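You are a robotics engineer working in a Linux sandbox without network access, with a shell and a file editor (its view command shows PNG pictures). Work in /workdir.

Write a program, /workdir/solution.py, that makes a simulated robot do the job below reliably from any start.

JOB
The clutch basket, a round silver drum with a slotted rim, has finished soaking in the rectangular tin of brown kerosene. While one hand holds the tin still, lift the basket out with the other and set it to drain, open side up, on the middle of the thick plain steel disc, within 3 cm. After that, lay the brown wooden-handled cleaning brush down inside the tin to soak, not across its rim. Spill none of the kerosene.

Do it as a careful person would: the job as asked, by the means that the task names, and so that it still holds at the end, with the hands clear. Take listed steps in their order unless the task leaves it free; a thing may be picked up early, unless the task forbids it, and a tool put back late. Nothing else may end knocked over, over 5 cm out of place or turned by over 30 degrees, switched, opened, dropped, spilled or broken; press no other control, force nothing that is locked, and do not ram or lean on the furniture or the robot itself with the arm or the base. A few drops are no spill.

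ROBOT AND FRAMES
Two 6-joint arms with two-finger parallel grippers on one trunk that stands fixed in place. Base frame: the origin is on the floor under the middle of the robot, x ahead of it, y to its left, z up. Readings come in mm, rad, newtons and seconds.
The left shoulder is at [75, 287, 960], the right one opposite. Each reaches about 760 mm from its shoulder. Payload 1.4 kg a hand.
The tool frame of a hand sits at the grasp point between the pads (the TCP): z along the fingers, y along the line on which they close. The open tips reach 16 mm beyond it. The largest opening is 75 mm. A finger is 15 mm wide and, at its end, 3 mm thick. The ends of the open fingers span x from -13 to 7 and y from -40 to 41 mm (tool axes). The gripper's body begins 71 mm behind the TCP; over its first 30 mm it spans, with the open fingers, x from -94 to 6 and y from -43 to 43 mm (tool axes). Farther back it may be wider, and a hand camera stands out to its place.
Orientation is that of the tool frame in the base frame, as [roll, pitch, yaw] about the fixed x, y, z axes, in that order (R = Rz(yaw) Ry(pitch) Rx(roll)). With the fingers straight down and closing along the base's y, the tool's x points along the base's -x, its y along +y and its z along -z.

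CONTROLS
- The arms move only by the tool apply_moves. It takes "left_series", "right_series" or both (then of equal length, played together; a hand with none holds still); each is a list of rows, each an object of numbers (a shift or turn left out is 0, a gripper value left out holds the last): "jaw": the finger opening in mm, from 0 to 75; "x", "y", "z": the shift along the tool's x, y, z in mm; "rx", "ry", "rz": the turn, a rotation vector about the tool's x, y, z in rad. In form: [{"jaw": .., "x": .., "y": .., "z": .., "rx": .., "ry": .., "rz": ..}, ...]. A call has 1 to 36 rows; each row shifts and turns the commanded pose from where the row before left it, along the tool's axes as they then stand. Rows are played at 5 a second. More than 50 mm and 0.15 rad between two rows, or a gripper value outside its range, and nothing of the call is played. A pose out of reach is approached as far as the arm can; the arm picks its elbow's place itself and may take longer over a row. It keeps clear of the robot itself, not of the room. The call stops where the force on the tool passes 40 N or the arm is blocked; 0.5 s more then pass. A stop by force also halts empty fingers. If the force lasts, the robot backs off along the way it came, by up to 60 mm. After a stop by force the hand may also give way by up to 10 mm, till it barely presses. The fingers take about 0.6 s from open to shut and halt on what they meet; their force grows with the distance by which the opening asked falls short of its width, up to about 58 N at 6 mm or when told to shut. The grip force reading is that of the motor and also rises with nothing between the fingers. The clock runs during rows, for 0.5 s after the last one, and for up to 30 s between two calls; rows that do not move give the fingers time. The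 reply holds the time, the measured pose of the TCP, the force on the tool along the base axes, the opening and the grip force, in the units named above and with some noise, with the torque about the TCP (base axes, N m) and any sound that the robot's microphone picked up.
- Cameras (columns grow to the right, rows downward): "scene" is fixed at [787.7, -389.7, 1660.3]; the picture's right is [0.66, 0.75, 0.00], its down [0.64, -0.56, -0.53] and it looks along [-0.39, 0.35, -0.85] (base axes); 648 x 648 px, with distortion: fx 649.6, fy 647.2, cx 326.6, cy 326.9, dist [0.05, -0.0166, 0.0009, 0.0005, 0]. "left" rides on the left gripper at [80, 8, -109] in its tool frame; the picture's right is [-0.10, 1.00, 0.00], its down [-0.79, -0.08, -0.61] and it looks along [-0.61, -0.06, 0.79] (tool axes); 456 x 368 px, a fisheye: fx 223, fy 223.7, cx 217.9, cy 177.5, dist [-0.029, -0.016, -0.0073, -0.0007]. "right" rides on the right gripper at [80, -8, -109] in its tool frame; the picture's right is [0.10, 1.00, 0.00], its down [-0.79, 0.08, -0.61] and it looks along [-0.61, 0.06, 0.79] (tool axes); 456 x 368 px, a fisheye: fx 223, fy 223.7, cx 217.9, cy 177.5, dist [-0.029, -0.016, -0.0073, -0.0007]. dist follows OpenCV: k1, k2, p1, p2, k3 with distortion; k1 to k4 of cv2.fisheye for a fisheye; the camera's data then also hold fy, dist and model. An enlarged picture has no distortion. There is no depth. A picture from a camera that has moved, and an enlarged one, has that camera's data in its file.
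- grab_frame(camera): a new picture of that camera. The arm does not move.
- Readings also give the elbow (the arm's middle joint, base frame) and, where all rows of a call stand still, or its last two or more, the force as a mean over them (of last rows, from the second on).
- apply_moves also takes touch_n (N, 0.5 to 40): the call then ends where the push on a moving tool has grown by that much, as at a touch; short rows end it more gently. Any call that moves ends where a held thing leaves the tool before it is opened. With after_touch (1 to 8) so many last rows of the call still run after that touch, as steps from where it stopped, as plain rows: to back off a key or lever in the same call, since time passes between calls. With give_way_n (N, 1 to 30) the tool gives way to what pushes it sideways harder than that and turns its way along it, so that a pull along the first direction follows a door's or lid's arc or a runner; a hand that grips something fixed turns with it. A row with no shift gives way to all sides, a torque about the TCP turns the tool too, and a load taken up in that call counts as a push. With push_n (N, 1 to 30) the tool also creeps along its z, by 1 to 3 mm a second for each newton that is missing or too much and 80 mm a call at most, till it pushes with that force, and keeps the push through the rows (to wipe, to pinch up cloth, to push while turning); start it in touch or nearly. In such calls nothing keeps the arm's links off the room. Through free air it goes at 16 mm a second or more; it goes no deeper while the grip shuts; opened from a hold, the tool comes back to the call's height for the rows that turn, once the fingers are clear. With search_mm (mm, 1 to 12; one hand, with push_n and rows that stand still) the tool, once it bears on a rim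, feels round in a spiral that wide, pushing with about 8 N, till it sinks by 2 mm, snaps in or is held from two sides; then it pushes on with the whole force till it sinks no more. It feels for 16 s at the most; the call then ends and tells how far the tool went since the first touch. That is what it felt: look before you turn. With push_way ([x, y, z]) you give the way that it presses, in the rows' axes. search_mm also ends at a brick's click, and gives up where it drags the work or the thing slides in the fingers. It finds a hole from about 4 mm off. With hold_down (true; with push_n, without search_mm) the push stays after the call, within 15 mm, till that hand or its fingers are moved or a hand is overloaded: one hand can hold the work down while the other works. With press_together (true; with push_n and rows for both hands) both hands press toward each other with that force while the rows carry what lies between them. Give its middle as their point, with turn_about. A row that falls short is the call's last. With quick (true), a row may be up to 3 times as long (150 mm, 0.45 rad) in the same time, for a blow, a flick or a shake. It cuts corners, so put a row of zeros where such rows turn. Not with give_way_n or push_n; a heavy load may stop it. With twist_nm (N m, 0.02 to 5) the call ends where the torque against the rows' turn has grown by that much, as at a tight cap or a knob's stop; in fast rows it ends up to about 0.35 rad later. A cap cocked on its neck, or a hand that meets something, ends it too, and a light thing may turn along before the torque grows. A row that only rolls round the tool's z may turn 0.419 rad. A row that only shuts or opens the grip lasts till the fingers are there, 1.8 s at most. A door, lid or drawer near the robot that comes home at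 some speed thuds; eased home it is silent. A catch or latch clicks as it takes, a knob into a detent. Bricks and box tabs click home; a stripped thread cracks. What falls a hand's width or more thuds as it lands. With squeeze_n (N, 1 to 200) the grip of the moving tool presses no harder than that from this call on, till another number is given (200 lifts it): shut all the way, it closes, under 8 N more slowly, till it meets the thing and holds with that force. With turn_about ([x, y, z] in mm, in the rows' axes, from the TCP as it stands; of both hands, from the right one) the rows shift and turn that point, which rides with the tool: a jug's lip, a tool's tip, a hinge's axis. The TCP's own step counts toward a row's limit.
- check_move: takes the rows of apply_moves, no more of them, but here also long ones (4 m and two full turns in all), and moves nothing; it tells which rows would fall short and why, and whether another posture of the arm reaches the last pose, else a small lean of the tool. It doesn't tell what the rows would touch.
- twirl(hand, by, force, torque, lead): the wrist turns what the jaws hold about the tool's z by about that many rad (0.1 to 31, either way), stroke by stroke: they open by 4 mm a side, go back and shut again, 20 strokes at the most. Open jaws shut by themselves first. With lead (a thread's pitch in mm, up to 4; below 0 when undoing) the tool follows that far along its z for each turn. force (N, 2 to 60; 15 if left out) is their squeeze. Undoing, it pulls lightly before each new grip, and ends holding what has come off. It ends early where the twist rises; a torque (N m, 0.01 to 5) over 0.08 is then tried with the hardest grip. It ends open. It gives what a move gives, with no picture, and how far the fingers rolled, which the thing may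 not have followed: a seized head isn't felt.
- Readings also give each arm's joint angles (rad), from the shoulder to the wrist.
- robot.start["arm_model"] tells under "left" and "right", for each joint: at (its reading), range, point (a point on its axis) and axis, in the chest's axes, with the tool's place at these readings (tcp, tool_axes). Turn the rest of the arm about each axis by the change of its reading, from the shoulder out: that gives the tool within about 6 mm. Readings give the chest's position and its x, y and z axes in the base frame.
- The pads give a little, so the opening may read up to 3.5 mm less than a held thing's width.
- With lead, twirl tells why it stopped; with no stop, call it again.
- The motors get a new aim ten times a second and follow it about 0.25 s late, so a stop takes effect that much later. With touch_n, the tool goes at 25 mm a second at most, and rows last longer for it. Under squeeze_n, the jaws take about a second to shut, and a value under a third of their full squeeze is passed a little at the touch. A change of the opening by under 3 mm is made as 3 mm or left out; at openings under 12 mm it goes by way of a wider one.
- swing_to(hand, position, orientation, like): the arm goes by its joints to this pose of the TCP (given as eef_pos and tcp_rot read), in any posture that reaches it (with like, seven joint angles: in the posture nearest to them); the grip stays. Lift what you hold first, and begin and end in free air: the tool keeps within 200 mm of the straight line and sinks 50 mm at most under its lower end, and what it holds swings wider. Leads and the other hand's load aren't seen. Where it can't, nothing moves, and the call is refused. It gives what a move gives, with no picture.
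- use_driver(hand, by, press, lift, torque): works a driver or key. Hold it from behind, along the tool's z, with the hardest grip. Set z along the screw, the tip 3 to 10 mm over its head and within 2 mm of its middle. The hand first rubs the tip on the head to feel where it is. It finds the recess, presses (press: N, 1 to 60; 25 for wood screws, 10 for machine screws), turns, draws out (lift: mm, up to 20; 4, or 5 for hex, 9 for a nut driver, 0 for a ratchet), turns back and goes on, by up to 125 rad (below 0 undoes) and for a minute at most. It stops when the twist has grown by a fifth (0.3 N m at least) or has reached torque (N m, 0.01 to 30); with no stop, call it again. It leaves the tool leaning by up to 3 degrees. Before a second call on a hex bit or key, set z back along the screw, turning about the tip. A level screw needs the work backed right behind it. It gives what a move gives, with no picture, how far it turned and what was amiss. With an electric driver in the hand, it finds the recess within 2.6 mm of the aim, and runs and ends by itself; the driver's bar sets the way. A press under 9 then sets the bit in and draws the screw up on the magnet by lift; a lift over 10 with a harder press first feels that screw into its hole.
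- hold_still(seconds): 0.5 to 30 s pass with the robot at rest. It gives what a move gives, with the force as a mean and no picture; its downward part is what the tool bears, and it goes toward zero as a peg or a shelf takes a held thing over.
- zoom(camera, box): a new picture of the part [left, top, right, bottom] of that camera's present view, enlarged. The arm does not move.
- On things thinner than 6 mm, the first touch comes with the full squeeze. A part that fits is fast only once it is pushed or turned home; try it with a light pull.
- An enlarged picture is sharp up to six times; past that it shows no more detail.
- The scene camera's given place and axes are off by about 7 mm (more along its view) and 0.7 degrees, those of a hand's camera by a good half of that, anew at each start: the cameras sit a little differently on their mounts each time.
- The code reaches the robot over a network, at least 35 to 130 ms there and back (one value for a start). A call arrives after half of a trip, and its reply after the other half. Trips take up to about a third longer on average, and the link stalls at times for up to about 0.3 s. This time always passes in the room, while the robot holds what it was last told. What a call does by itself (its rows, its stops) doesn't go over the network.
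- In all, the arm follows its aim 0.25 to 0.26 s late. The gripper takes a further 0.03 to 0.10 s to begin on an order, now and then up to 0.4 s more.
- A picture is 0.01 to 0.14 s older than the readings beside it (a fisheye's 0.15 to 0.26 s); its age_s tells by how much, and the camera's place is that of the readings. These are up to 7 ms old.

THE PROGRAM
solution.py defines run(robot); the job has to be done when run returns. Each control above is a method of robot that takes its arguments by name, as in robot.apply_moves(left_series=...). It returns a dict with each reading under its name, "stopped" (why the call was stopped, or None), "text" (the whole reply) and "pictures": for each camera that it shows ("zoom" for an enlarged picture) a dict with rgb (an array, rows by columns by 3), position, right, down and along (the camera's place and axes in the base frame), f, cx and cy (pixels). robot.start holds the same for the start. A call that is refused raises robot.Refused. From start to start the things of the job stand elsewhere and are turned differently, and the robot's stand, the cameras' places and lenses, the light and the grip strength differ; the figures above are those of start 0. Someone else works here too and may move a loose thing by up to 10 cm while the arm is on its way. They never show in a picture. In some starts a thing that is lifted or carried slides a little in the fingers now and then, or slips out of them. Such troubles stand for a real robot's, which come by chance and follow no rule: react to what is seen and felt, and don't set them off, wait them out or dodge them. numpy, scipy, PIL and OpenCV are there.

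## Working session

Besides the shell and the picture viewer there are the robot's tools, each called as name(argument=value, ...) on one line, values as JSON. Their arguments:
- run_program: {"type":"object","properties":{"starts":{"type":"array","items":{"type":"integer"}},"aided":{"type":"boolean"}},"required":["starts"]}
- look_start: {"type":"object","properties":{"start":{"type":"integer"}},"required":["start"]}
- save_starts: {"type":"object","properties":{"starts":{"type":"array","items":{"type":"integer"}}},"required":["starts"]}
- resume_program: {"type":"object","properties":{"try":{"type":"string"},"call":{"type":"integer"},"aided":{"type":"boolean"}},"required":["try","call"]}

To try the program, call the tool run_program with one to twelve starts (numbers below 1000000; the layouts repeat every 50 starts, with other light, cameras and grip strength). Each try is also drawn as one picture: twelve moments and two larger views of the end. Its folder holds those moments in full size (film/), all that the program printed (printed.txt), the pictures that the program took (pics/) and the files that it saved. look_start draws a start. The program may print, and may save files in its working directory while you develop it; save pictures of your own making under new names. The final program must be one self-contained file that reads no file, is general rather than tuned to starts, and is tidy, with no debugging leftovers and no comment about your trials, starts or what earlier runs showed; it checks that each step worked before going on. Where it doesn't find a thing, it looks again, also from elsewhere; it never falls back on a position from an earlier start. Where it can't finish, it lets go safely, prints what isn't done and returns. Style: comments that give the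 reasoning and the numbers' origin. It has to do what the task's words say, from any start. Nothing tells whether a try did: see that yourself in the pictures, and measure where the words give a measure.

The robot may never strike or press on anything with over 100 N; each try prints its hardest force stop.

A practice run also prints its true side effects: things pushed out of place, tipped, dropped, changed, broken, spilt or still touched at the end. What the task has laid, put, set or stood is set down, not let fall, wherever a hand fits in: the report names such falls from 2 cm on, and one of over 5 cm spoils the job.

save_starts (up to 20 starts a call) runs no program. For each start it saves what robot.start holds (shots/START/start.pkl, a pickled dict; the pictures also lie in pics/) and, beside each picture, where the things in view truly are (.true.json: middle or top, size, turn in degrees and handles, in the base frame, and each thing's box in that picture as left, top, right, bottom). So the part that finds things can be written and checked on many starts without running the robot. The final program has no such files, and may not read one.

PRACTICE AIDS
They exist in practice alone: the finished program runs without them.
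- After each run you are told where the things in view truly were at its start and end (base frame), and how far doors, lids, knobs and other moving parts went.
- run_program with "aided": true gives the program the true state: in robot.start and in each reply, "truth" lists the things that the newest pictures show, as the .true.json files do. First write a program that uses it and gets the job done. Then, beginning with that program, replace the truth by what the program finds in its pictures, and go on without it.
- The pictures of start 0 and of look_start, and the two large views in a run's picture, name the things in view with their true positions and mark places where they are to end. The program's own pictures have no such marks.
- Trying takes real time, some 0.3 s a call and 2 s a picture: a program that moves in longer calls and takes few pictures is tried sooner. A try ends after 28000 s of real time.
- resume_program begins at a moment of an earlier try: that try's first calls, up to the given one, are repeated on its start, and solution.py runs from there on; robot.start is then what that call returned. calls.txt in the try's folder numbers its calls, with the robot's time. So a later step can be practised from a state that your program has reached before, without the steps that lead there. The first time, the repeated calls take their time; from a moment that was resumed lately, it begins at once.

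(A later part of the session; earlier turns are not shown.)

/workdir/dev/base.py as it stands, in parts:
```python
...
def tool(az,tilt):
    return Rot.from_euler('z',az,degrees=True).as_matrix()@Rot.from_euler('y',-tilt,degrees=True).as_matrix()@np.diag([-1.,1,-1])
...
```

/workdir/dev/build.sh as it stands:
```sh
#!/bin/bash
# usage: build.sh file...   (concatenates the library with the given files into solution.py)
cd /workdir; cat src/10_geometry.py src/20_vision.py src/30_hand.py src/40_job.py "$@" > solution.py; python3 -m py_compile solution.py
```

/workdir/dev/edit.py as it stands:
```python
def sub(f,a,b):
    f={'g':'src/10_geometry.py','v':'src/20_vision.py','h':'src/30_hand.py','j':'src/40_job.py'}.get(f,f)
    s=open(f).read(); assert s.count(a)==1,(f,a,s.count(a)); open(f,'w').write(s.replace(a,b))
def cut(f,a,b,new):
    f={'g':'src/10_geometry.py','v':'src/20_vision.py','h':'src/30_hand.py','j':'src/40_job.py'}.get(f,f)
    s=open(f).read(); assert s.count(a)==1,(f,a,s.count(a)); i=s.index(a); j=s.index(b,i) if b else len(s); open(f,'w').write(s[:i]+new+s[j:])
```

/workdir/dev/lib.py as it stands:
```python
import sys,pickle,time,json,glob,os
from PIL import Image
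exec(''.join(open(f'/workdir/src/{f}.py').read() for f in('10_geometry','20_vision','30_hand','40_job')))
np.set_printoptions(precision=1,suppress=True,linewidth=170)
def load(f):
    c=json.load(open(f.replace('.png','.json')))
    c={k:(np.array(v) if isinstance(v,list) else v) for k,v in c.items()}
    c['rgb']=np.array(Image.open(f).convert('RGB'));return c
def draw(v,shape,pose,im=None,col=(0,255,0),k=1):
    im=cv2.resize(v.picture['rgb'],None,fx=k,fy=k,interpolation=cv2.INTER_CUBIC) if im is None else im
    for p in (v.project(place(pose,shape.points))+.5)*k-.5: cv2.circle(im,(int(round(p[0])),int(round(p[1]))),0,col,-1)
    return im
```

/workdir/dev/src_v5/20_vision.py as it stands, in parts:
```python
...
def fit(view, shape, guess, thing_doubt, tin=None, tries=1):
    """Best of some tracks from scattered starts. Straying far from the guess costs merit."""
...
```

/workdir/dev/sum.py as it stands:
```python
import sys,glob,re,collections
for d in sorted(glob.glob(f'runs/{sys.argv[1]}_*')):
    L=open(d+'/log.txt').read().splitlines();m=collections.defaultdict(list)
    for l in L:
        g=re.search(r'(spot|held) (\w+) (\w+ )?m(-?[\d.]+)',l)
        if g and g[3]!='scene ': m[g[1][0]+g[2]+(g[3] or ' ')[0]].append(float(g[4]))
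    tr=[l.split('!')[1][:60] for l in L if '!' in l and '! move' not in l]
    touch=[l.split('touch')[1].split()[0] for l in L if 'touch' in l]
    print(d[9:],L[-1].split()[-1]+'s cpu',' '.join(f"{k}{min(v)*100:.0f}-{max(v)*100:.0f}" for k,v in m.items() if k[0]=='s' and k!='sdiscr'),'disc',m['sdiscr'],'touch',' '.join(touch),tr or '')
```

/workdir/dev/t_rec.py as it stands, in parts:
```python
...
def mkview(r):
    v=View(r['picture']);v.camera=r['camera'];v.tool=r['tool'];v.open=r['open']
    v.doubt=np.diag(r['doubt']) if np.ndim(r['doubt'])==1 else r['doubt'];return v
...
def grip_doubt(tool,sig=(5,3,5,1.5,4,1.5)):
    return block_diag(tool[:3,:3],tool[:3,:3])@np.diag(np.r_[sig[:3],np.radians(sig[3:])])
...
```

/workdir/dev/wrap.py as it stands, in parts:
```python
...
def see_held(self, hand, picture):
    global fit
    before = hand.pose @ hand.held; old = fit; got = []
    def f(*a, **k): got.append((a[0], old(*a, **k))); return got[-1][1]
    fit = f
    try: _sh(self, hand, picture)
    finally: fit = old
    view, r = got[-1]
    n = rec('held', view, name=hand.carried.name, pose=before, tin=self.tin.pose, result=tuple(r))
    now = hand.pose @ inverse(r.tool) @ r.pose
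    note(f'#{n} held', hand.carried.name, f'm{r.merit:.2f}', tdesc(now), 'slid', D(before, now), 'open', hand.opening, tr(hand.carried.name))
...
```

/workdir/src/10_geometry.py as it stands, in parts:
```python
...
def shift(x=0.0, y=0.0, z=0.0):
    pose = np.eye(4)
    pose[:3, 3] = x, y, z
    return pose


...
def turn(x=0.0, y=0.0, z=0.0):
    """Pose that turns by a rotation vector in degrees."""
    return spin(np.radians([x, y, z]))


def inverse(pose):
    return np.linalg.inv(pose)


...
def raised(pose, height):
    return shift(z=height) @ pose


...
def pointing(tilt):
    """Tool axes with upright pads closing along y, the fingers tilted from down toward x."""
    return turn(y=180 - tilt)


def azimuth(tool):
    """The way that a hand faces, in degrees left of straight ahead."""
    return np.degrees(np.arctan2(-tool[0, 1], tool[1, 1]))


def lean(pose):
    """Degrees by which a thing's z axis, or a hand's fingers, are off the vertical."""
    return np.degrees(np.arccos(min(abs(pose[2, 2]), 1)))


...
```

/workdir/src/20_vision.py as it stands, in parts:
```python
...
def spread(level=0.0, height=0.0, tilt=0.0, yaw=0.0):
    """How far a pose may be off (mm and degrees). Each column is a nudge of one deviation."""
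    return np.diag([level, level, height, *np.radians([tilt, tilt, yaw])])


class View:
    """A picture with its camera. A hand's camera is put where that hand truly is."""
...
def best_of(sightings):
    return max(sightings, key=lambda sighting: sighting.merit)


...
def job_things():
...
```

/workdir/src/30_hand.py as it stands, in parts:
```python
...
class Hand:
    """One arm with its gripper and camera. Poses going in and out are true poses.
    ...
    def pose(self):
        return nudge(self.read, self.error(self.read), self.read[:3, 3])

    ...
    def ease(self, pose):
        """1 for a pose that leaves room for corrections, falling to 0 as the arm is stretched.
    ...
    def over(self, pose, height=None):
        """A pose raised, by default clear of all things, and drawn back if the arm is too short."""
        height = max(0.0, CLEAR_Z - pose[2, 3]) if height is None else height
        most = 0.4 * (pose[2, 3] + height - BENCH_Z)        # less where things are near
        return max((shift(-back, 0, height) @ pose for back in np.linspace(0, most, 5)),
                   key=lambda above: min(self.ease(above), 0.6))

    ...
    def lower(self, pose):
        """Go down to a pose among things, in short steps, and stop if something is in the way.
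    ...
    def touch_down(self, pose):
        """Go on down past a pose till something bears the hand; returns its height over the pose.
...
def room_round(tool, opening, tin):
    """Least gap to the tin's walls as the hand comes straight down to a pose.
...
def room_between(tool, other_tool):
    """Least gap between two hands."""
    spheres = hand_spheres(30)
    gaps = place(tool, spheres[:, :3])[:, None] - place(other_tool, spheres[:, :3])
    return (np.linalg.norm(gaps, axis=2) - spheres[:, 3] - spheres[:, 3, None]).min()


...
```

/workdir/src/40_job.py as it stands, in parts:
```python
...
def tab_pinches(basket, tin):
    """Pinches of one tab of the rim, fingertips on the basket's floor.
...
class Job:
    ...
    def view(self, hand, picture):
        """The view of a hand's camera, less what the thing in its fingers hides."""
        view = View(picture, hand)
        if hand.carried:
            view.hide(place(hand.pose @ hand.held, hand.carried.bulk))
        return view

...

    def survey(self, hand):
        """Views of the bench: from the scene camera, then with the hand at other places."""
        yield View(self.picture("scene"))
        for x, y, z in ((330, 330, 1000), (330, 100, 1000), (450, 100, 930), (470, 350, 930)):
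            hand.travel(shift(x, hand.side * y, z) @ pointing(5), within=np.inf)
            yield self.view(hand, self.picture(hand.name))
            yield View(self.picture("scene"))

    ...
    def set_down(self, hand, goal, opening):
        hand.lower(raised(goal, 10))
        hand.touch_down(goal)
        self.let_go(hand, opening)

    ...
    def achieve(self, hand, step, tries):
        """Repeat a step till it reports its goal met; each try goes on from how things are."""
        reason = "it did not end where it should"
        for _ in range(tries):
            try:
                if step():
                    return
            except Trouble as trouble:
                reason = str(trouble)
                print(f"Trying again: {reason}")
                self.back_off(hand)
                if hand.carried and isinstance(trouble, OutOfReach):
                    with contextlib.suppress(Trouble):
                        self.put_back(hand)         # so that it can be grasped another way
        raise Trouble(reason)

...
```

View /workdir/dev/a.png

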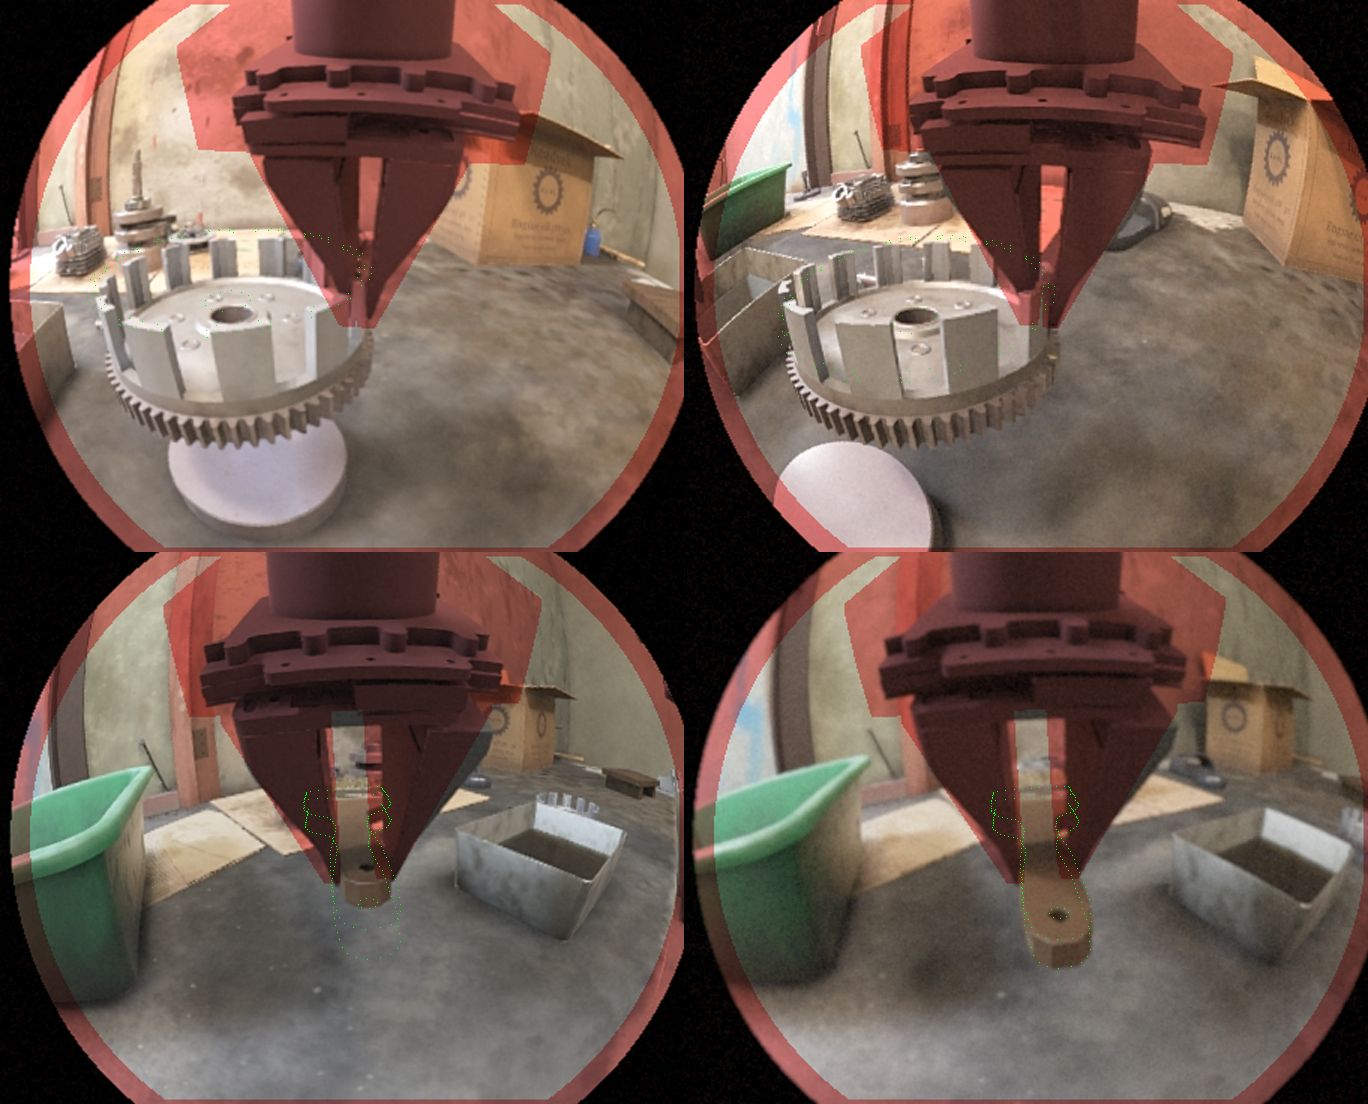

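```bash
cd /workdir && cat > dev/x.py <<'E'
from t_rec import *
from multiprocessing import Pool
H=[r for r in pickle.load(open('dev/helds.pkl','rb')) if r['name']=='brush']
XS=(0,-45,-30,-15,15,30,45)
def one(i):
    r=H[i];v=mkview(r);th=job_things()[3];out=[]
    v.doubt=grip_doubt(v.tool)
    for x in XS:
        b=fit(v,th.shape,r['pose']@shift(x),spread(),r['tin'],40)
        p=v.tool@inverse(b.tool)@b.pose
        out.append((b.merit*100,(inverse(r['pose'])@p)[0,3]))
    return out
with Pool(2) as p: R=np.array(p.map(one,range(len(H)),1))
gaps=[]
for r,q in zip(H,R):
    far=np.abs(q[:,1]-q[0,1])>8;k=np.argmax(np.where(far,q[:,0],-9));gaps.append(q[k,0]-q[0,0])
    if gaps[-1]>-3: print(r['run'],r['n'],q[0],q[k])
print(np.percentile(gaps,[50,90]))
E
time python3 dev/x.py
```

```text
019_start1 55 [32.3  0.3] [30.  29.3]
019_start18 34 [27.6 -1.4] [ 25.8 -17.6]
019_start22 19 [30.  -2.1] [ 27.  -12.8]
022_start19 42 [23.2 -0.4] [ 21.2 -15.3]
022_start23 46 [14.4  1. ] [30.6 39. ]
022_start23 47 [17.1  1.9] [32.1 31.1]
022_start31 41 [33.7 -1.8] [ 31.1 -12.3]
[-9.4 -3.6]
real	1m12.161s
user	2m20.326s
sys	0m0.270s
```

```bash
cd /workdir && cat > /tmp/e.py <<'E'
from edit import *
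cut('j','''        view = View(picture, hand)
        axes = hand.pose[:3, :3]''','    def survey','''        def fit_at(along):
            lying = hand.pose @ hand.held @ shift(along)
            return fit(view, hand.carried.shape, lying, spread(), self.tin.pose, 40)
        view, axes = View(picture, hand), hand.pose[:3, :3]
        view.doubt = block_diag(axes, axes) * [5, 3, 5, *np.radians([1.5, 4, 1.5])]
        sighting, sure = fit_at(0), 0.25        # low, as the fingers hide half of it
        if sighting.merit < sure and hand.carried is self.brush:
            sighting = best_of(map(fit_at, range(-45, 46, 15)))     # anywhere along its handle
        if sighting.merit > sure:
            hand.held = inverse(sighting.tool) @ sighting.pose

''')
sub('j','''        hand.lower(raised(goal, 10))
        hand.touch_down(goal)
''','''        hand.lower(raised(goal, 30))
        with contextlib.suppress(Trouble):      # what has slid down in the fingers touches early
            hand.lower(raised(goal, 10))
        hand.touch_down(goal)
''')
sub('j','''    except Trouble as trouble:
        print(f"Not done''','''    except Exception as trouble:            # whatever it is, the hands have to let go safely
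        print(f"Not done''')
E
PYTHONPATH=dev python3 /tmp/e.py; sed -i 's/    view, r = got\[-1\]/    view, r = max(got, key=lambda g: g[1].merit)/' dev/wrap.py; dev/build.sh dev/wrap.py; python3 -c "import solution" ; rm -f log.txt
```

```text
(no output)
```

run_program(starts=[34,38,39,13,17,3,10,1,2,12,18,28], aided=true)

```text
start 34: the program ran to its end; ended at 192 s after 133 calls; force stops 0; side effects: none; picture: runs/023_start34/film.png
truly, at the start (base frame, mm): clutch basket middle [560.0, 20.0, 785.0], turned -90.0 degrees; kerosene wash tin middle [560.0, 20.0, 797.0], turned -90.0 degrees; steel anvil disc middle [586.0, -257.0, 773.0], turned 33.0 degrees; cleaning brush middle [514.0, 310.0, 767.0], turned 156.0 degrees
truly, at the end (base frame, mm): clutch basket middle [584.0, -253.0, 808.0], turned -92.0 degrees; kerosene wash tin middle [561.0, 19.0, 797.0], turned -90.0 degrees; steel anvil disc middle [586.0, -257.0, 773.0], turned 33.0 degrees; cleaning brush middle [544.0, 38.0, 780.0], turned -58.0 degrees
truly, parts that move: connecting rod turns from 0 (shut) to 360 (open) degrees: 0 at the start, 0 to 0 on the way, 0 at the end
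Done: the basket drains on the disc and the brush soaks in the tin.

start 38: the program ran to its end; ended at 241 s after 184 calls; force stops 0; side effects: none; picture: runs/023_start38/film.png
truly, at the start (base frame, mm): clutch basket middle [560.0, 70.0, 785.0], turned -90.0 degrees; kerosene wash tin middle [560.0, 70.0, 797.0], turned -90.0 degrees; steel anvil disc middle [584.0, -270.0, 773.0], turned 55.0 degrees; cleaning brush middle [498.0, 357.0, 767.0], turned 43.0 degrees; gear shift shaft middle [739.0, -92.0, 766.0], turned -90.0 degrees
truly, at the end (base frame, mm): clutch basket middle [585.0, -268.0, 808.0], turned -90.0 degrees; kerosene wash tin middle [560.0, 70.0, 797.0], turned -90.0 degrees; steel anvil disc middle [584.0, -270.0, 773.0], turned 55.0 degrees; cleaning brush middle [544.0, 88.0, 780.0], turned -56.0 degrees
truly, parts that move: main bearing ring turns from 0 (shut) to 360 (open) degrees: 0 at the start, 0 to 0 on the way, 0 at the end; connecting rod turns from 0 (shut) to 360 (open) degrees: 0 at the start, 0 to 0 on the way, 0 at the end
Trying again: the left hand stopped short: stopped in row 5 (left hand): the held thing left the tool; the commanded pose is now the measured one
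Trying again: the left hand stopped short: stopped in row 6 (left hand): the held thing left the tool; the commanded pose is now the measured one
Trying again: the left hand stopped short: stopped in row 7 (left hand): the held thing left the tool; the commanded pose is now the measured one
Trying again: the left hand stopped short: stopped in row 7 (left hand): the held thing left the tool; the commanded pose is now the measured one
Done: the basket drains on the disc and the brush soaks in the tin.

start 39: the program ran to its end; ended at 205 s after 136 calls; force stops 0; side effects: none; picture: runs/023_start39/film.png
truly, at the start (base frame, mm): clutch basket middle [560.0, 20.0, 785.0], turned -90.0 degrees; kerosene wash tin middle [560.0, 20.0, 797.0], turned -90.0 degrees; steel anvil disc middle [570.0, -286.0, 773.0], turned -99.0 degrees; cleaning brush middle [593.0, 325.0, 767.0], turned -161.0 degrees
truly, at the end (base frame, mm): clutch basket middle [566.0, -287.0, 808.0], turned -90.0 degrees; kerosene wash tin middle [560.0, 20.0, 797.0], turned -90.0 degrees; steel anvil disc middle [570.0, -286.0, 773.0], turned -99.0 degrees; cleaning brush middle [543.0, 37.0, 780.0], turned -55.0 degrees
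truly, parts that move: main bearing ring turns from 0 (shut) to 360 (open) degrees: 0 at the start, 0 to 0 on the way, 0 at the end
Done: the basket drains on the disc and the brush soaks in the tin.

start 13: the program ran to its end; ended at 194 s after 137 calls; force stops 0; side effects: none; picture: runs/023_start13/film.png
truly, at the start (base frame, mm): clutch basket middle [560.0, 70.0, 785.0], turned -90.0 degrees; kerosene wash tin middle [560.0, 70.0, 797.0], turned -90.0 degrees; steel anvil disc middle [615.0, -253.0, 773.0], turned 103.0 degrees; cleaning brush middle [543.0, 459.0, 767.0], turned -102.0 degrees; gear shift shaft middle [739.0, -92.0, 766.0], turned -90.0 degrees
truly, at the end (base frame, mm): clutch basket middle [609.0, -252.0, 808.0], turned -85.0 degrees; kerosene wash tin middle [560.0, 70.0, 797.0], turned -90.0 degrees; steel anvil disc middle [615.0, -253.0, 773.0], turned 103.0 degrees; cleaning brush middle [544.0, 89.0, 780.0], turned -58.0 degrees
truly, parts that move: main bearing ring turns from 0 (shut) to 360 (open) degrees: 0 at the start, 0 to 0 on the way, 0 at the end
Done: the basket drains on the disc and the brush soaks in the tin.

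start 17: the program ran to its end; ended at 147 s after 105 calls; force stops 0; side effects: none; picture: runs/023_start17/film.png
truly, at the start (base frame, mm): clutch basket middle [560.0, 20.0, 785.0], turned -90.0 degrees; kerosene wash tin middle [560.0, 20.0, 797.0], turned -90.0 degrees; steel anvil disc middle [622.0, -260.0, 773.0], turned -130.0 degrees; cleaning brush middle [460.0, 300.0, 767.0], turned 2.0 degrees
truly, at the end (base frame, mm): clutch basket middle [618.0, -261.0, 808.0], turned -92.0 degrees; kerosene wash tin middle [561.0, 19.0, 797.0], turned -90.0 degrees; steel anvil disc middle [622.0, -260.0, 773.0], turned -130.0 degrees; cleaning brush middle [545.0, 39.0, 780.0], turned -57.0 degrees
truly, parts that move: main bearing ring turns from 0 (shut) to 360 (open) degrees: 0 at the start, 0 to 0 on the way, 0 at the end
Done: the basket drains on the disc and the brush soaks in the tin.

start 3: the program ran to its end; ended at 212 s after 143 calls; force stops 0; side effects: none; picture: runs/023_start3/film.png
truly, at the start (base frame, mm): clutch basket middle [610.0, 70.0, 785.0], turned -90.0 degrees; kerosene wash tin middle [610.0, 70.0, 797.0], turned -90.0 degrees; steel anvil disc middle [605.0, -290.0, 773.0], turned 153.0 degrees; cleaning brush middle [489.0, 348.0, 767.0], turned -129.0 degrees
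truly, at the end (base frame, mm): clutch basket middle [600.0, -292.0, 808.0], turned -93.0 degrees; kerosene wash tin middle [610.0, 70.0, 797.0], turned -90.0 degrees; steel anvil disc middle [605.0, -290.0, 773.0], turned 153.0 degrees; cleaning brush middle [592.0, 89.0, 780.0], turned -58.0 degrees
truly, parts that move: main bearing ring turns from 0 (shut) to 360 (open) degrees: 0 at the start, 0 to 0 on the way, 0 at the end; lower bearing ring turns from 0 (shut) to 360 (open) degrees: 0 at the start, 0 to 0 on the way, 0 at the end; connecting rod turns from 0 (shut) to 360 (open) degrees: 0 at the start, 0 to 0 on the way, 0 at the end
Done: the basket drains on the disc and the brush soaks in the tin.

start 10: the program ran to its end; ended at 647 s after 464 calls; force stops 0; side effects: none; picture: runs/023_start10/film.png
truly, at the start (base frame, mm): clutch basket middle [610.0, 70.0, 785.0], turned -90.0 degrees; kerosene wash tin middle [610.0, 70.0, 797.0], turned -90.0 degrees; steel anvil disc middle [685.0, -264.0, 773.0], turned -174.0 degrees; cleaning brush middle [521.0, 359.0, 767.0], turned -136.0 degrees
truly, at the end (base frame, mm): clutch basket middle [682.0, -269.0, 808.0], turned -81.0 degrees; kerosene wash tin middle [612.0, 69.0, 797.0], turned -91.0 degrees; steel anvil disc middle [685.0, -264.0, 773.0], turned -174.0 degrees; cleaning brush middle [598.0, 87.0, 780.0], turned -58.0 degrees
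truly, parts that move: lower bearing ring turns from 0 (shut) to 360 (open) degrees: 0 at the start, 0 to 0 on the way, 0 at the end; main bearing ring turns from 0 (shut) to 360 (open) degrees: 0 at the start, 0 to 0 on the way, 0 at the end; connecting rod turns from 0 (shut) to 360 (open) degrees: 0 at the start, 0 to 0 on the way, 0 at the end
Trying again: the right hand stopped short: stopped in row 8 (right hand): the held thing left the tool; the commanded pose is now the measured one
Done: the basket drains on the disc and the brush soaks in the tin.

start 1: the program ran to its end; ended at 342 s after 248 calls; force stops 0; side effects: none; picture: runs/023_start1/film.png
truly, at the start (base frame, mm): clutch basket middle [610.0, -30.0, 785.0], turned -90.0 degrees; kerosene wash tin middle [610.0, -30.0, 797.0], turned -90.0 degrees; steel anvil disc middle [662.0, -244.0, 773.0], turned 113.0 degrees; cleaning brush middle [684.0, 243.0, 767.0], turned 105.0 degrees
truly, at the end (base frame, mm): clutch basket middle [653.0, -248.0, 808.0], turned -102.0 degrees; kerosene wash tin middle [610.0, -31.0, 797.0], turned -90.0 degrees; steel anvil disc middle [662.0, -244.0, 773.0], turned 113.0 degrees; cleaning brush middle [592.0, -13.0, 780.0], turned -55.0 degrees
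truly, parts that move: main bearing ring turns from 0 (shut) to 360 (open) degrees: 0 at the start, 0 to 0 on the way, 0 at the end; lower bearing ring turns from 0 (shut) to 360 (open) degrees: 0 at the start, 0 to 0 on the way, 0 at the end; connecting rod turns from 0 (shut) to 360 (open) degrees: 0 at the start, 0 to 0 on the way, 0 at the end
Trying again: the right hand stopped short: stopped in row 3 (right hand): the held thing left the tool; the commanded pose is now the measured one
Trying again: the left hand stopped short: stopped in row 6 (left hand): the held thing left the tool; the commanded pose is now the measured one
Trying again: the left hand stopped short: stopped in row 7 (left hand): the held thing left the tool; the commanded pose is now the measured one
Trying again: the left hand's grip missed (opening 0 mm)
Done: the basket drains on the disc and the brush soaks in the tin.

start 2: the program ran to its end; ended at 210 s after 141 calls; force stops 0; side effects: none; picture: runs/023_start2/film.png
truly, at the start (base frame, mm): clutch basket middle [610.0, 20.0, 785.0], turned -90.0 degrees; kerosene wash tin middle [610.0, 20.0, 797.0], turned -90.0 degrees; steel anvil disc middle [612.0, -326.0, 773.0], turned 150.0 degrees; cleaning brush middle [512.0, 241.0, 767.0], turned -125.0 degrees
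truly, at the end (base frame, mm): clutch basket middle [610.0, -323.0, 808.0], turned -91.0 degrees; kerosene wash tin middle [610.0, 20.0, 797.0], turned -90.0 degrees; steel anvil disc middle [612.0, -326.0, 773.0], turned 150.0 degrees; cleaning brush middle [597.0, 39.0, 780.0], turned -58.0 degrees
truly, parts that move: main bearing ring turns from 0 (shut) to 360 (open) degrees: 0 at the start, 0 to 0 on the way, 0 at the end; connecting rod turns from 0 (shut) to 360 (open) degrees: 0 at the start, 0 to 0 on the way, 0 at the end
Done: the basket drains on the disc and the brush soaks in the tin.

start 12: the program ran to its end; ended at 246 s after 172 calls; force stops 0; side effects: none; picture: runs/023_start12/film.png
truly, at the start (base frame, mm): clutch basket middle [610.0, -30.0, 785.0], turned -90.0 degrees; kerosene wash tin middle [610.0, -30.0, 797.0], turned -90.0 degrees; steel anvil disc middle [671.0, -352.0, 773.0], turned -141.0 degrees; cleaning brush middle [646.0, 196.0, 767.0], turned 176.0 degrees
truly, at the end (base frame, mm): clutch basket middle [661.0, -351.0, 808.0], turned -93.0 degrees; kerosene wash tin middle [610.0, -30.0, 797.0], turned -90.0 degrees; steel anvil disc middle [671.0, -352.0, 773.0], turned -141.0 degrees; cleaning brush middle [593.0, -11.0, 780.0], turned -56.0 degrees
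truly, parts that move: connecting rod turns from 0 (shut) to 360 (open) degrees: 0 at the start, 0 to 0 on the way, 0 at the end; main bearing ring turns from 0 (shut) to 360 (open) degrees: 0 at the start, 0 to 0 on the way, 0 at the end; lower bearing ring turns from 0 (shut) to 360 (open) degrees: 0 at the start, 0 to 0 on the way, 0 at the end
Trying again: the brush is not where it was seen
Trying again: the left hand stopped short: stopped in row 5 (left hand): the held thing left the tool; the commanded pose is now the measured one
Done: the basket drains on the disc and the brush soaks in the tin.

start 18: the program ran to its end; ended at 151 s after 104 calls; force stops 0; side effects: none; picture: runs/023_start18/film.png
truly, at the start (base frame, mm): clutch basket middle [560.0, -30.0, 785.0], turned -90.0 degrees; kerosene wash tin middle [560.0, -30.0, 797.0], turned -90.0 degrees; steel anvil disc middle [609.0, -303.0, 773.0], turned -31.0 degrees; cleaning brush middle [497.0, 360.0, 767.0], turned -106.0 degrees
truly, at the end (base frame, mm): clutch basket middle [602.0, -300.0, 808.0], turned -91.0 degrees; kerosene wash tin middle [561.0, -30.0, 797.0], turned -91.0 degrees; steel anvil disc middle [609.0, -303.0, 773.0], turned -31.0 degrees; cleaning brush middle [543.0, -11.0, 780.0], turned -56.0 degrees
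truly, parts that move: main bearing ring turns from 0 (shut) to 360 (open) degrees: 0 at the start, 0 to 0 on the way, 0 at the end; connecting rod turns from 0 (shut) to 360 (open) degrees: 0 at the start, 0 to 0 on the way, 0 at the end
Done: the basket drains on the disc and the brush soaks in the tin.

start 28: the program ran to its end; ended at 207 s after 142 calls; force stops 0; side effects: none; picture: runs/023_start28/film.png
truly, at the start (base frame, mm): clutch basket middle [560.0, -30.0, 785.0], turned -90.0 degrees; kerosene wash tin middle [560.0, -30.0, 797.0], turned -90.0 degrees; steel anvil disc middle [484.0, -379.0, 773.0], turned -115.0 degrees; cleaning brush middle [603.0, 235.0, 767.0], turned -119.0 degrees
truly, at the end (base frame, mm): clutch basket middle [493.0, -380.0, 808.0], turned -108.0 degrees; kerosene wash tin middle [563.0, -31.0, 797.0], turned -90.0 degrees; steel anvil disc middle [484.0, -379.0, 773.0], turned -115.0 degrees; cleaning brush middle [546.0, -12.0, 780.0], turned -57.0 degrees
truly, parts that move: main bearing ring turns from 0 (shut) to 360 (open) degrees: 0 at the start, 0 to 0 on the way, 0 at the end; connecting rod turns from 0 (shut) to 360 (open) degrees: 0 at the start, 0 to 0 on the way, 0 at the end
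Done: the basket drains on the disc and the brush soaks in the tin.
```

```bash
cd /workdir && python3 dev/sum.py 023 | cut -c1-170; cut -c1-150 runs/023_start10/log.txt | grep -v "spot tin\|held\|MISS\|lowered" | sed -n '4,62p'
```

```text
start1 54s cpu stinl46-72 stinr55-66 sbasketr53-74 sbrushl47-83 disc [0.61, 0.04] touch 0.2 1.7 1.1 0.4 4.6 8.5 -4.6 -0.7 -4.7 [' play the right hand stopped short: stopp
start10 91s cpu stinl60-86 stinr55-66 sbasketr19-66 sbasketl62-79 sbrushl57-75 disc [0.45, 0.0] touch -4.0 2.5 1.3 2.1 2.2 1.7 1.4 1.0 2.3 17.4 2.9 -1.7 3.4 [' play the r
start12 43s cpu stinl47-76 stinr50-62 sbasketr55-66 sbrushl11-83 disc [0.77, 0.0] touch -1.6 5.4 -3.0 -9.7 -8.3 -8.5 [' play the left hand stopped short: stopped in row 5
start13 31s cpu stinl61-81 stinr48-58 sbasketr54-68 sbrushl39-71 disc [0.52, 0.0] touch -0.4 0.8 2.8 9.9 -3.8 
start17 23s cpu stinl64-83 stinr51-63 sbasketr54-69 sbrushl56-75 disc [0.58, 0.0] touch -2.2 9.4 -1.9 
start18 27s cpu stinl56-78 stinr47-60 sbasketr57-71 sbrushl53-71 disc [0.52, 0.0] touch -2.0 9.5 4.6 
start2 31s cpu stinl63-83 stinr53-61 sbasketr55-67 sbrushl55-74 disc [0.66, 0.0] touch 4.0 2.1 -6.5 3.1 -8.6 
start28 31s cpu stinl62-84 stinr53-65 sbasketr57-77 sbrushl50-75 disc [0.55, 0.66, 0.0] touch -0.5 4.2 0.5 3.9 -1.1 
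start3 32s cpu stinl58-82 stinr46-63 sbasketr59-71 sbrushl49-73 disc [0.58, 0.0] touch 5.1 10.7 5.9 -2.0 2.4 
start34 27s cpu stinl54-77 stinr46-57 sbasketr50-69 sbrushl48-75 disc [0.63, 0.0] touch 1.4 2.5 -2.4 6.3 -3.3 
start38 35s cpu stinl62-80 stinr57-63 sbasketr55-63 sbrushl53-71 disc [0.71, 0.0] touch -2.6 1.0 -4.3 -6.3 -6.7 -6.2 -7.0 [' play the left hand stopped short: stopped in 
start39 26s cpu stinl64-85 stinr49-59 sbasketr59-72 sbrushl57-84 disc [0.66, 0.0] touch -3.6 1.4 6.9 -1.4 6.5 
  6.1 left plan [548.2 167.6 825. ] az0 t37
 21.0 left grip 3.8
 22.6 right plan [583.6   6.1 799.4] az-14 t44
 26.6 #7 spot basket right m0.66 [609.7  64.5 807. ] y-1 p-0 r0 hand [-0.1  0.  -0.3  0.2  0.  -0.1] T[610.0, 70.0, 785.0] y-90.0 s0
 32.9 #9 spot basket right m0.60 [607.7  66.5 807. ] y-1 p-0 r0 hand [-0.   0.  -0.5 -0.  -0.   0.1] T[610.0, 70.0, 785.0] y-90.0 s0
 43.3 right touch -4.0 [ 4.7  3.2 -4.   0.9 -1.3  0. ]
 46.1 right grip 5.2
 65.8 right plan [ 659.1 -324.2  819.1] az-15 t47
 73.9 right release [ 642.4 -153.9  957.2] az-17 t57
 74.9 #10 spot basket right m0.20 [ 651.8 -100.3  807.4] y-3 p-0 r-1 hand [ 0.2 -0.1 -0.1 -0.  -0.1 -0.1] T[616.0, 47.0, 785.0] y-76.0 s0
 77.3 #11 spot basket right m0.20 [ 656.7 -100.6  807.4] y-4 p2 r-1 hand [ 0.   0.6 -0.3  0.9 -0.7  0.2] T[616.0, 47.0, 785.0] y-76.0 s0
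 81.9 #12 spot basket right m0.19 [ 658.2 -101.9  968.6] y-3 p-8 r4 hand [-1.3  1.8  5.3  3.8 -1.6  0.4] T[616.0, 47.0, 785.0] y-76.0 s0
 81.9 #13 spot basket scene m0.72 [603.   42.3 807. ] y-16 p-0 r0 hand [ 0.   0.  -0.8  0.  -0.  -0. ] T[616.0, 47.0, 785.0] y-76.0 s0
 92.1 left release [554.9 167.9 823.1] az-0 t37
 96.5 left plan [603.7 102.9 800.4] az-1 t26
 98.9 #16 spot basket left m0.76 [609.7  41.5 807. ] y-17 p-0 r0 hand [-0.1  0.  -0.2 -0.  -0.4 -0.2] T[616.0, 47.0, 785.0] y-76.0 s0
102.5 #18 spot basket left m0.62 [611.1  45.3 807. ] y-17 p-0 r0 hand [-0.1 -0.2  0.1 -0.2  0.  -0. ] T[616.0, 47.0, 785.0] y-76.0 s0
108.4 left touch 2.5 [ 0.6 -2.1  2.5 -0.3 -0.4 -0.2]
110.7 left grip 5.2
117.8 left release [608.5 123.5 804.4] az-4 t30
122.3 #20 spot basket left m0.78 [604.5  63.5 807. ] y-19 p-0 r0 hand [ 0.1  0.2  0.  -0.2 -0.3  0.1] T[609.0, 66.0, 785.0] y-77.0 s0
124.5 left plan [557.7 173.6 825. ] az-2 t37
138.9 left grip 3.5
139.9 right plan [600.6   3.  799.4] az-4 t44
145.2 #24 spot basket right m0.62 [602.8  59.7 807. ] y-18 p-0 r0 hand [ 0.1  0.2 -4.2 -0.6 -0.3  0. ] T[609.0, 66.0, 785.0] y-77.0 s0
153.7 left release [556.5 171.6 824.2] az-1 t37
158.3 left plan [606.5 120.2 800.4] az-3 t26
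160.7 #27 spot basket left m0.77 [603.3  60.8 807. ] y-18 p-0 r0 hand [-0.  -0.1  0.1  0.1 -0.4 -0. ] T[609.0, 66.0, 785.0] y-77.0 s0
166.4 #29 spot basket left m0.63 [604.9  64.5 807. ] y-18 p-0 r0 hand [-0.1 -0.2  1.   0.2 -0.3 -0. ] T[609.0, 66.0, 785.0] y-77.0 s0
172.2 left touch 1.3 [ 1.7 -1.1  1.3 -0.3 -0.6  0.1]
174.6 left grip 5.2
177.9 left release [609.3 126.3 802.7] az-3 t27
181.2 #31 spot basket left m0.77 [604.7  63.  807. ] y-18 p-0 r0 hand [ 0.1  0.2  0.3 -0.  -0.3  0.1] T[609.0, 66.0, 785.0] y-78.0 s0
183.6 left plan [556.3 171.1 825. ] az-1 t37
197.6 left grip 3.5
198.6 right plan [601.1   2.4 799.4] az-3 t44
203.0 #35 spot basket right m0.63 [602.4  61.  807. ] y-19 p-0 r0 hand [ 0.2  0.1 -4.  -0.7 -0.4  0. ] T[610.0, 66.0, 785.0] y-78.0 s0
209.3 left release [555.5 171.5 822.2] az-0 t37
214.2 left plan [606.2 121.5 800.4] az-4 t26
216.6 #38 spot basket left m0.78 [603.7  61.4 807. ] y-18 p-0 r0 hand [-0.1 -0.  -0.   0.1 -0.3 -0. ] T[610.0, 66.0, 785.0] y-78.0 s0
223.2 #40 spot basket left m0.64 [605.   63.7 807. ] y-18 p-0 r0 hand [-0.1 -0.1  0.3 -0.2  0.1 -0. ] T[610.0, 66.0, 785.0] y-78.0 s0
228.1 left touch 2.1 [ 3.3 -1.9  2.1 -0.3 -1.1 -0. ]
230.4 left grip 5.5
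233.7 left release [608.4 123.8 803.7] az-3 t26
238.0 #42 spot basket left m0.78 [603.7  62.1 807. ] y-18 p-0 r0 hand [ 0.1  0.1 -0.3 -0.1 -0.4  0. ] T[610.0, 66.0, 785.0] y-78.0 s0
240.2 left plan [555.6 170.7 825. ] az-1 t37
255.0 left grip 3.8
256.0 right plan [600.1   1.6 799.4] az-3 t44
260.3 #46 spot basket right m0.63 [602.3  61.4 807. ] y-18 p-0 r0 hand [ 0.1  0.  -3.6 -0.7 -0.3 -0. ] T[610.0, 66.0, 785.0] y-78.0 s0
266.7 left release [560.  169.  827.7] az-1 t38
270.4 left plan [605.6 121.9 800.4] az-3 t26
273.8 #49 spot basket left m0.78 [604.5  62.2 807. ] y-18 p-0 r0 hand [-0.1 -0.1 -0.1  0.1 -0.3 -0. ] T[610.0, 66.0, 785.0] y-78.0 s0
277.3 #51 spot basket left m0.63 [605.4  64.9 807. ] y-18 p-0 r0 hand [-0.1 -0.2  0.7  0.1 -0.3 -0. ] T[610.0, 66.0, 785.0] y-78.0 s0
281.9 left touch 2.2 [-0.7 -0.8  2.2 -0.3 -0.1 -0.1]
284.4 left grip 5.5
287.9 left release [606.4 124.6 803.6] az-3 t26
291.5 #53 spot basket left m0.79 [605.7  63.  807. ] y-18 p-0 r0 hand [ 0.   0.2  0.1 -0.1 -0.2  0. ] T[610.0, 66.0, 785.0] y-78.0 s0
293.5 left plan [557.1 171.7 825. ] az-1 t37
305.5 left grip 3.5
```

```bash
cd /workdir && cut -c1-160 runs/023_start12/log.txt | grep "brush\|left\|!" | grep -v "spot tin" | sed -n '5,30p'; echo; cut -c1-160 runs/023_start1/log.txt | grep -B12 -A8 "grip missed"
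```

```text
 90.0 left release [563.7  69.2 819.9] az-2 t37
 94.7 left plan [667.  189.7 776.5] az-4 t35
 98.4 #16 spot brush left m0.83 [648.9 193.5 772.5] y174 p-1 r0 hand [-0.1 -0.1 -0.2 -0.1 -0.7  0.2] T[646.0, 196.0, 767.0] y176.0 s1
102.2 #17 spot brush left m0.72 [650.9 195.9 772.5] y174 p-1 r0 hand [-0.1 -0.2 -2.3 -0.1 -0.1  0. ] T[646.0, 196.0, 767.0] y176.0 s1
110.0 left lowered [681.  192.8 782.1] az-6 t40 [ 0.   1.  -0.   0.   0.2 -0.1]
113.3 left touch -3.0 [ 2.5  0.2 -3.  -0.2 -0.6 -0.1]
116.0 left grip 20.3
119.8 #18 held brush m0.60 [632.6 196.5 899.1] y174 p-2 r-0 slid [-3.2 -0.8  0.1  0.  -0.  -0.2] open 20.0 T[630.0, 199.0, 893.0] y176.0 s2
119.8 left plan [475.8 328.3 775.2] az95 t41
130.2 left lowered [475.8 328.3 805.2] az95 t41 [ 0.6 -0.7 -2.6 -0.   0.1 -0. ]
132.6 left lowered [475.8 328.3 785.2] az95 t41 [-0.8  0.1 -0.9  0.   0.3  0. ]
137.8 left touch -9.7 [ 0.4 -0.3 -9.7 -0.1  0.  -0. ]
140.1 left release [476.5 327.8 766. ] az95 t41
143.8 #19 spot brush left m0.38 [479.  299.  766.3] y-86 p-4 r-1 hand [-0.  -0.5  1.  -0.3 -0.  -0. ] T[492.0, 282.0, 767.0] y-83.0 s1
146.2 #20 spot brush left m0.11 [390.1 413.4 772.3] y-93 p-0 r-1 hand [ 0.1  0.2  0.1 -0.  -0.4 -0.1] T[492.0, 282.0, 767.0] y-83.0 s1
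148.4 #21 spot brush scene m0.87 [484.  276.4 772.5] y-83 p-1 r0 hand [ 0.  0.  2.  0.  0. -0.] T[492.0, 282.0, 767.0] y-83.0 s1
151.5 left plan [477.9 326.1 775.8] az-83 t42
162.9 #22 spot brush left m0.73 [482.2 278.4 772.5] y-84 p-1 r0 hand [ 1.4 -1.4  4.4 -2.5 -0.4  1.4] T[492.0, 282.0, 767.0] y-83.0 s1
169.2 #23 spot brush left m0.74 [484.2 278.2 772.5] y-84 p-1 r0 hand [-0.1  0.   2.3  0.2  0.1 -0. ] T[492.0, 282.0, 767.0] y-83.0 s1
175.0 left lowered [478.9 328.1 781.8] az-84 t42 [-1.5 -0.1 -1.7  0.   0.5  0.2]
179.0 left touch -8.3 [-1.5 -0.2 -8.3 -0.2  0.4  0.1]
181.7 left grip 20.3
183.7   ! play the left hand stopped short: stopped in row 5 (left hand): the held thing left the tool; the commanded pose is now the measured one
183.7   ! move the left hand stopped short: stopped in row 5 (left hand): the held thing left the tool; the commanded pose is now the measured one
185.8 left release [476.6 327.7 834.7] az-84 t42
187.6 #24 spot brush left m0.73 [479.  276.9 772.5] y-84 p-1 r0 hand [ 0.2  0.1 -1.1  0.1 -0.1  0.1] T[487.0, 284.0, 767.0] y-84.0 s1

188.6 left touch 4.6 [ 5.2 -1.3  4.6 -0.2 -1.5 -0. ]
191.3 left grip 19.8
193.6   ! play the left hand stopped short: stopped in row 7 (left hand): the held thing left the tool; the commanded pose is now the measured one
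193.6   ! move the left hand stopped short: stopped in row 7 (left hand): the held thing left the tool; the commanded pose is now the measured one
196.1 left release [652.7 211.2 892.7] az-43 t40
197.1 #28 spot brush left m0.74 [671.1 197.6 772.5] y138 p-1 r0 hand [ 0.1  0.  -1.1  0.2 -0.1 -0.1] T[670.0, 207.0, 767.0] y137.0 s1
199.2 left plan [686.1 184.2 776.3] az-27 t40
201.8 #29 spot brush left m0.83 [672.1 195.7 772.5] y139 p-1 r0 hand [-0.1  0.1 -2.6  0.   0.1 -0.1] T[670.0, 207.0, 767.0] y137.0 s1
204.8 left MISS [663.4 182.5 900. ] az-26 t40 [-0.2  0.4  6.2 -0.1 -0.5  0. ] [-0.   0.2 -0.2 -0.1  0.   0. ]
206.1 #30 spot brush left m0.75 [672.7 197.5 772.5] y139 p-1 r0 hand [-0.  -0.1  1.4  0.2  0.3  0. ] T[670.0, 207.0, 767.0] y137.0 s1
216.2 left lowered [687.9 184.2 782.3] az-26 t40 [-0.2  0.4  1.  -0.1 -0.1  0.1]
217.7 left touch 8.5 [ 4.1 -0.1  8.5 -0.1 -0.9 -0.2]
220.7   ! grip the left hand's grip missed (opening 0 mm)
222.3 left release [685.4 184.8 788.5] az-26 t40
225.8 left plan [687.8 184.2 776.3] az-26 t40
227.9 #31 spot brush left m0.76 [669.7 194.9 772.5] y135 p-1 r0 hand [ 0.2  0.2 -0.9  0.  -0.1  0.4] T[667.0, 203.0, 767.0] y133.0 s1
230.7 left MISS [660.1 180.8 900. ] az-30 t40 [ 1.   0.7  9.8 -0.6 -1.2  0. ] [-0.1  0.2 -0.4  0.8 -0.4 -0.1]
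235.0 #32 spot brush left m0.79 [669.2 193.1 772.5] y135 p-1 r0 hand [0.  0.1 1.3 0.3 0.1 0. ] T[667.0, 203.0, 767.0] y133.0 s1
241.2 left lowered [683.5 178.9 782.3] az-30 t40 [ 1.6 -0.3 -2.4 -0.1 -0.  -0. ]
244.7 left touch -4.6 [ 2.8 -1.1 -4.6 -0.3 -0.6 -0.1]
247.4 left grip 20.0
```

```bash
cd /workdir && cut -c1-150 runs/023_start10/log.txt | grep -v "spot tin\|MISS\|lowered\|left plan\|spot basket left" | awk '$1>430' | head -32; python3 - <<'E'
import sys; sys.path.insert(0,'dev')
from lib import *
st=pickle.load(open('shots/10/start.pkl','rb'))
class R: start=st
L,Rt=Hand(R,'left'),Hand(R,'right')
tin=shift(606,66,835)@turn(z=-1);disc=shift(672,-268,786)
left=shift(556,170,825)@pointing(37)
for yaw in (-18,):
    b=shift(602.4,61,807)@turn(z=yaw)
    for m,p in sorted(tab_pinches(b,tin),key=lambda o:-o[0])[:40]:
        if p[1,3]<61: print(f'{m:.1f}',p[:3,3],f'az{azimuth(p):.0f} t{lean(p):.0f} room {room_round(p,30,tin):.1f} ease {Rt.ease(p):.2f} over {Rt.ease(Rt.over(p)):.2f} between {room_between(p,left):.0f}')
E
```

```text
445.4 left touch 1.0 [ 1.1  0.5  1.   0.  -0.1 -0.2]
448.1 left grip 5.2
451.3 left release [610.1 124.3 803.1] az-3 t26
471.9 left grip 3.2
472.9 right plan [603.    3.9 799.4] az-3 t44
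477.3 #90 spot basket right m0.65 [602.4  63.2 807. ] y-17 p-0 r0 hand [ 0.1  0.1 -1.3 -0.1 -0.2  0.1] T[611.0, 66.0, 785.0] y-79.0 s0
481.1 #92 spot basket right m0.59 [603.6  60.7 807. ] y-17 p-0 r0 hand [-0.1 -0.  -0.9 -0.  -0.5  0.1] T[611.0, 66.0, 785.0] y-79.0 s0
488.6 right touch 2.3 [ 3.7  3.8  2.3  1.  -1.3  0.3]
490.9 right grip 5.2
506.9 right plan [ 673.  -327.4  822.9] az-2 t44
515.4 #93 held basket m0.24 [ 670.9 -267.9  906.6] y-18 p-2 r0 slid [-2.9  1.9  1.6 -0.2 -2.3 -0.1] open 5.5 T[677.0, -270.0, 872.0] y-78.0 s5
515.4 #94 spot disc right m0.45 [ 677.4 -266.8  786. ] y-1 p-0 r0 hand [ 0.   0.1  3.2  0.   0.  -0. ] T[685.0, -264.0, 773.0] y-174.0 s0
521.2   ! lower something is in the way of the right hand
522.4 right touch 17.4 [ 6.7  0.4 17.4  0.3 -1.7 -0. ]
526.0 right release [ 675.  -326.2  833.6] az-2 t45
528.9 #95 spot basket right m0.57 [ 674.6 -271.8  829. ] y-19 p-0 r0 hand [ 0.3  0.3  1.4  0.  -0.1  0.1] T[682.0, -269.0, 808.0] y-81.0 s0
528.9 #96 spot disc right m0.00 [ 669.9 -259.3  786. ] y-2 p-0 r0 hand [0. 0. 0. 0. 0. 0.] T[685.0, -264.0, 773.0] y-174.0 s0
535.5 left release [558.  171.7 822.9] az-0 t37
545.2 #98 spot brush left m0.75 [515.2 356.9 772.5] y-136 p-1 r0 hand [-0.2 -0.1  0.3  0.3 -0.5 -0. ] T[521.0, 359.0, 767.0] y-136.0 s1
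550.2 #99 spot brush left m0.69 [514.9 360.4 772.5] y-136 p-1 r0 hand [ 0.  -0.1 -0.   0.2 -0.4  0. ] T[521.0, 359.0, 767.0] y-136.0 s1
556.3 left touch 2.9 [ 2.7 -0.6  2.9  0.2 -0.7 -0.1]
559.3 left grip 20.3
562.6 #100 held brush m0.60 [515.3 363.4 894.1] y-136 p-0 r0 slid [-0.4  1.3 -0.2  0.3 -0.4 -0.2] open 20.3 T[522.0, 364.0, 889.0] y-136.0 s1
577.9 left touch -1.7 [ 2.8 -0.8 -1.7  0.1 -0.7  0.1]
580.3 left release [474.  356.7 781.6] az110 t25
583.9 #101 spot brush left m0.65 [482.7 329.5 772.5] y-70 p-1 r0 hand [ 0.  -0.1  1.6  0.6  0.3 -0. ] T[486.0, 333.0, 767.0] y-70.0 s1
595.3 #102 spot brush left m0.75 [486.4 345.  772.5] y-70 p-1 r0 hand [-0.1  0.1 -1.4 -0.6 -0.1 -0. ] T[486.0, 333.0, 767.0] y-70.0 s1
597.3 #103 spot brush left m0.74 [486.3 345.2 772.5] y-69 p-1 r0 hand [ 0.  -0.  -0.5 -0.5 -0.2 -0. ] T[486.0, 333.0, 767.0] y-70.0 s1
601.9 #104 spot brush left m0.73 [486.  342.5 772.5] y-70 p-1 r0 hand [ 0.   0.2 -0.6 -0.2 -0.1  0. ] T[486.0, 333.0, 767.0] y-70.0 s1
610.0 left touch 3.4 [ 0.2 -0.2  3.4 -0.1  0.4 -0.2]
612.5 left grip 20.3
616.9 #105 held brush m0.37 [486.7 346.2 890.2] y-71 p2 r1 slid [ 0.2  3.7 -2.5  2.4  0.7 -0.8] open 20.3 T[489.0, 336.0, 888.0] y-71.0 s1
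12.1 [569.4  10.1 800.4] az-33 t26 room 10.3 ease 0.00 over 0.00 between 40
9.7 [599.2   0.4 800.4] az-3 t26 room 7.5 ease 0.00 over 0.00 between 83
9.4 [569.4  10.1 800.4] az-33 t29 room 8.2 ease 0.00 over 0.00 between 42
9.0 [653.3  28.  799.7] az57 t41 room 10.9 ease 0.00 over 0.00 between 73
8.6 [653.3  28.  799.9] az57 t38 room 9.9 ease 0.00 over 0.00 between 72
8.0 [653.3  28.  800.1] az57 t35 room 8.7 ease 0.00 over 0.00 between 70
7.8 [599.2   0.4 800.4] az-3 t29 room 6.9 ease 0.00 over 0.00 between 84
6.8 [653.3  28.  800.3] az57 t32 room 7.5 ease 0.00 over 0.00 between 68
6.4 [599.2   0.4 800.3] az-3 t32 room 6.5 ease 0.00 over 0.51 between 85
6.2 [653.3  28.  799.4] az57 t44 room 8.8 ease 0.00 over 0.31 between 75
5.8 [599.2   0.4 800.1] az-3 t35 room 6.4 ease 0.00 over 0.92 between 84
5.3 [599.2   0.4 799.9] az-3 t38 room 6.5 ease 0.51 over 0.93 between 84
5.0 [569.4  10.1 800.3] az-33 t32 room 6.2 ease 0.00 over 0.00 between 45
4.8 [599.2   0.4 799.7] az-3 t41 room 6.6 ease 0.91 over 0.93 between 83
4.7 [653.3  28.  800.4] az57 t29 room 6.1 ease 0.00 over 0.00 between 67
4.3 [599.2   0.4 799.4] az-3 t44 room 6.6 ease 1.00 over 0.93 between 83
2.7 [629.9   7.  800.4] az27 t26 room 4.3 ease 0.00 over 0.00 between 86
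2.5 [653.3  28.  800.4] az57 t26 room 4.7 ease 0.00 over 0.00 between 66
```

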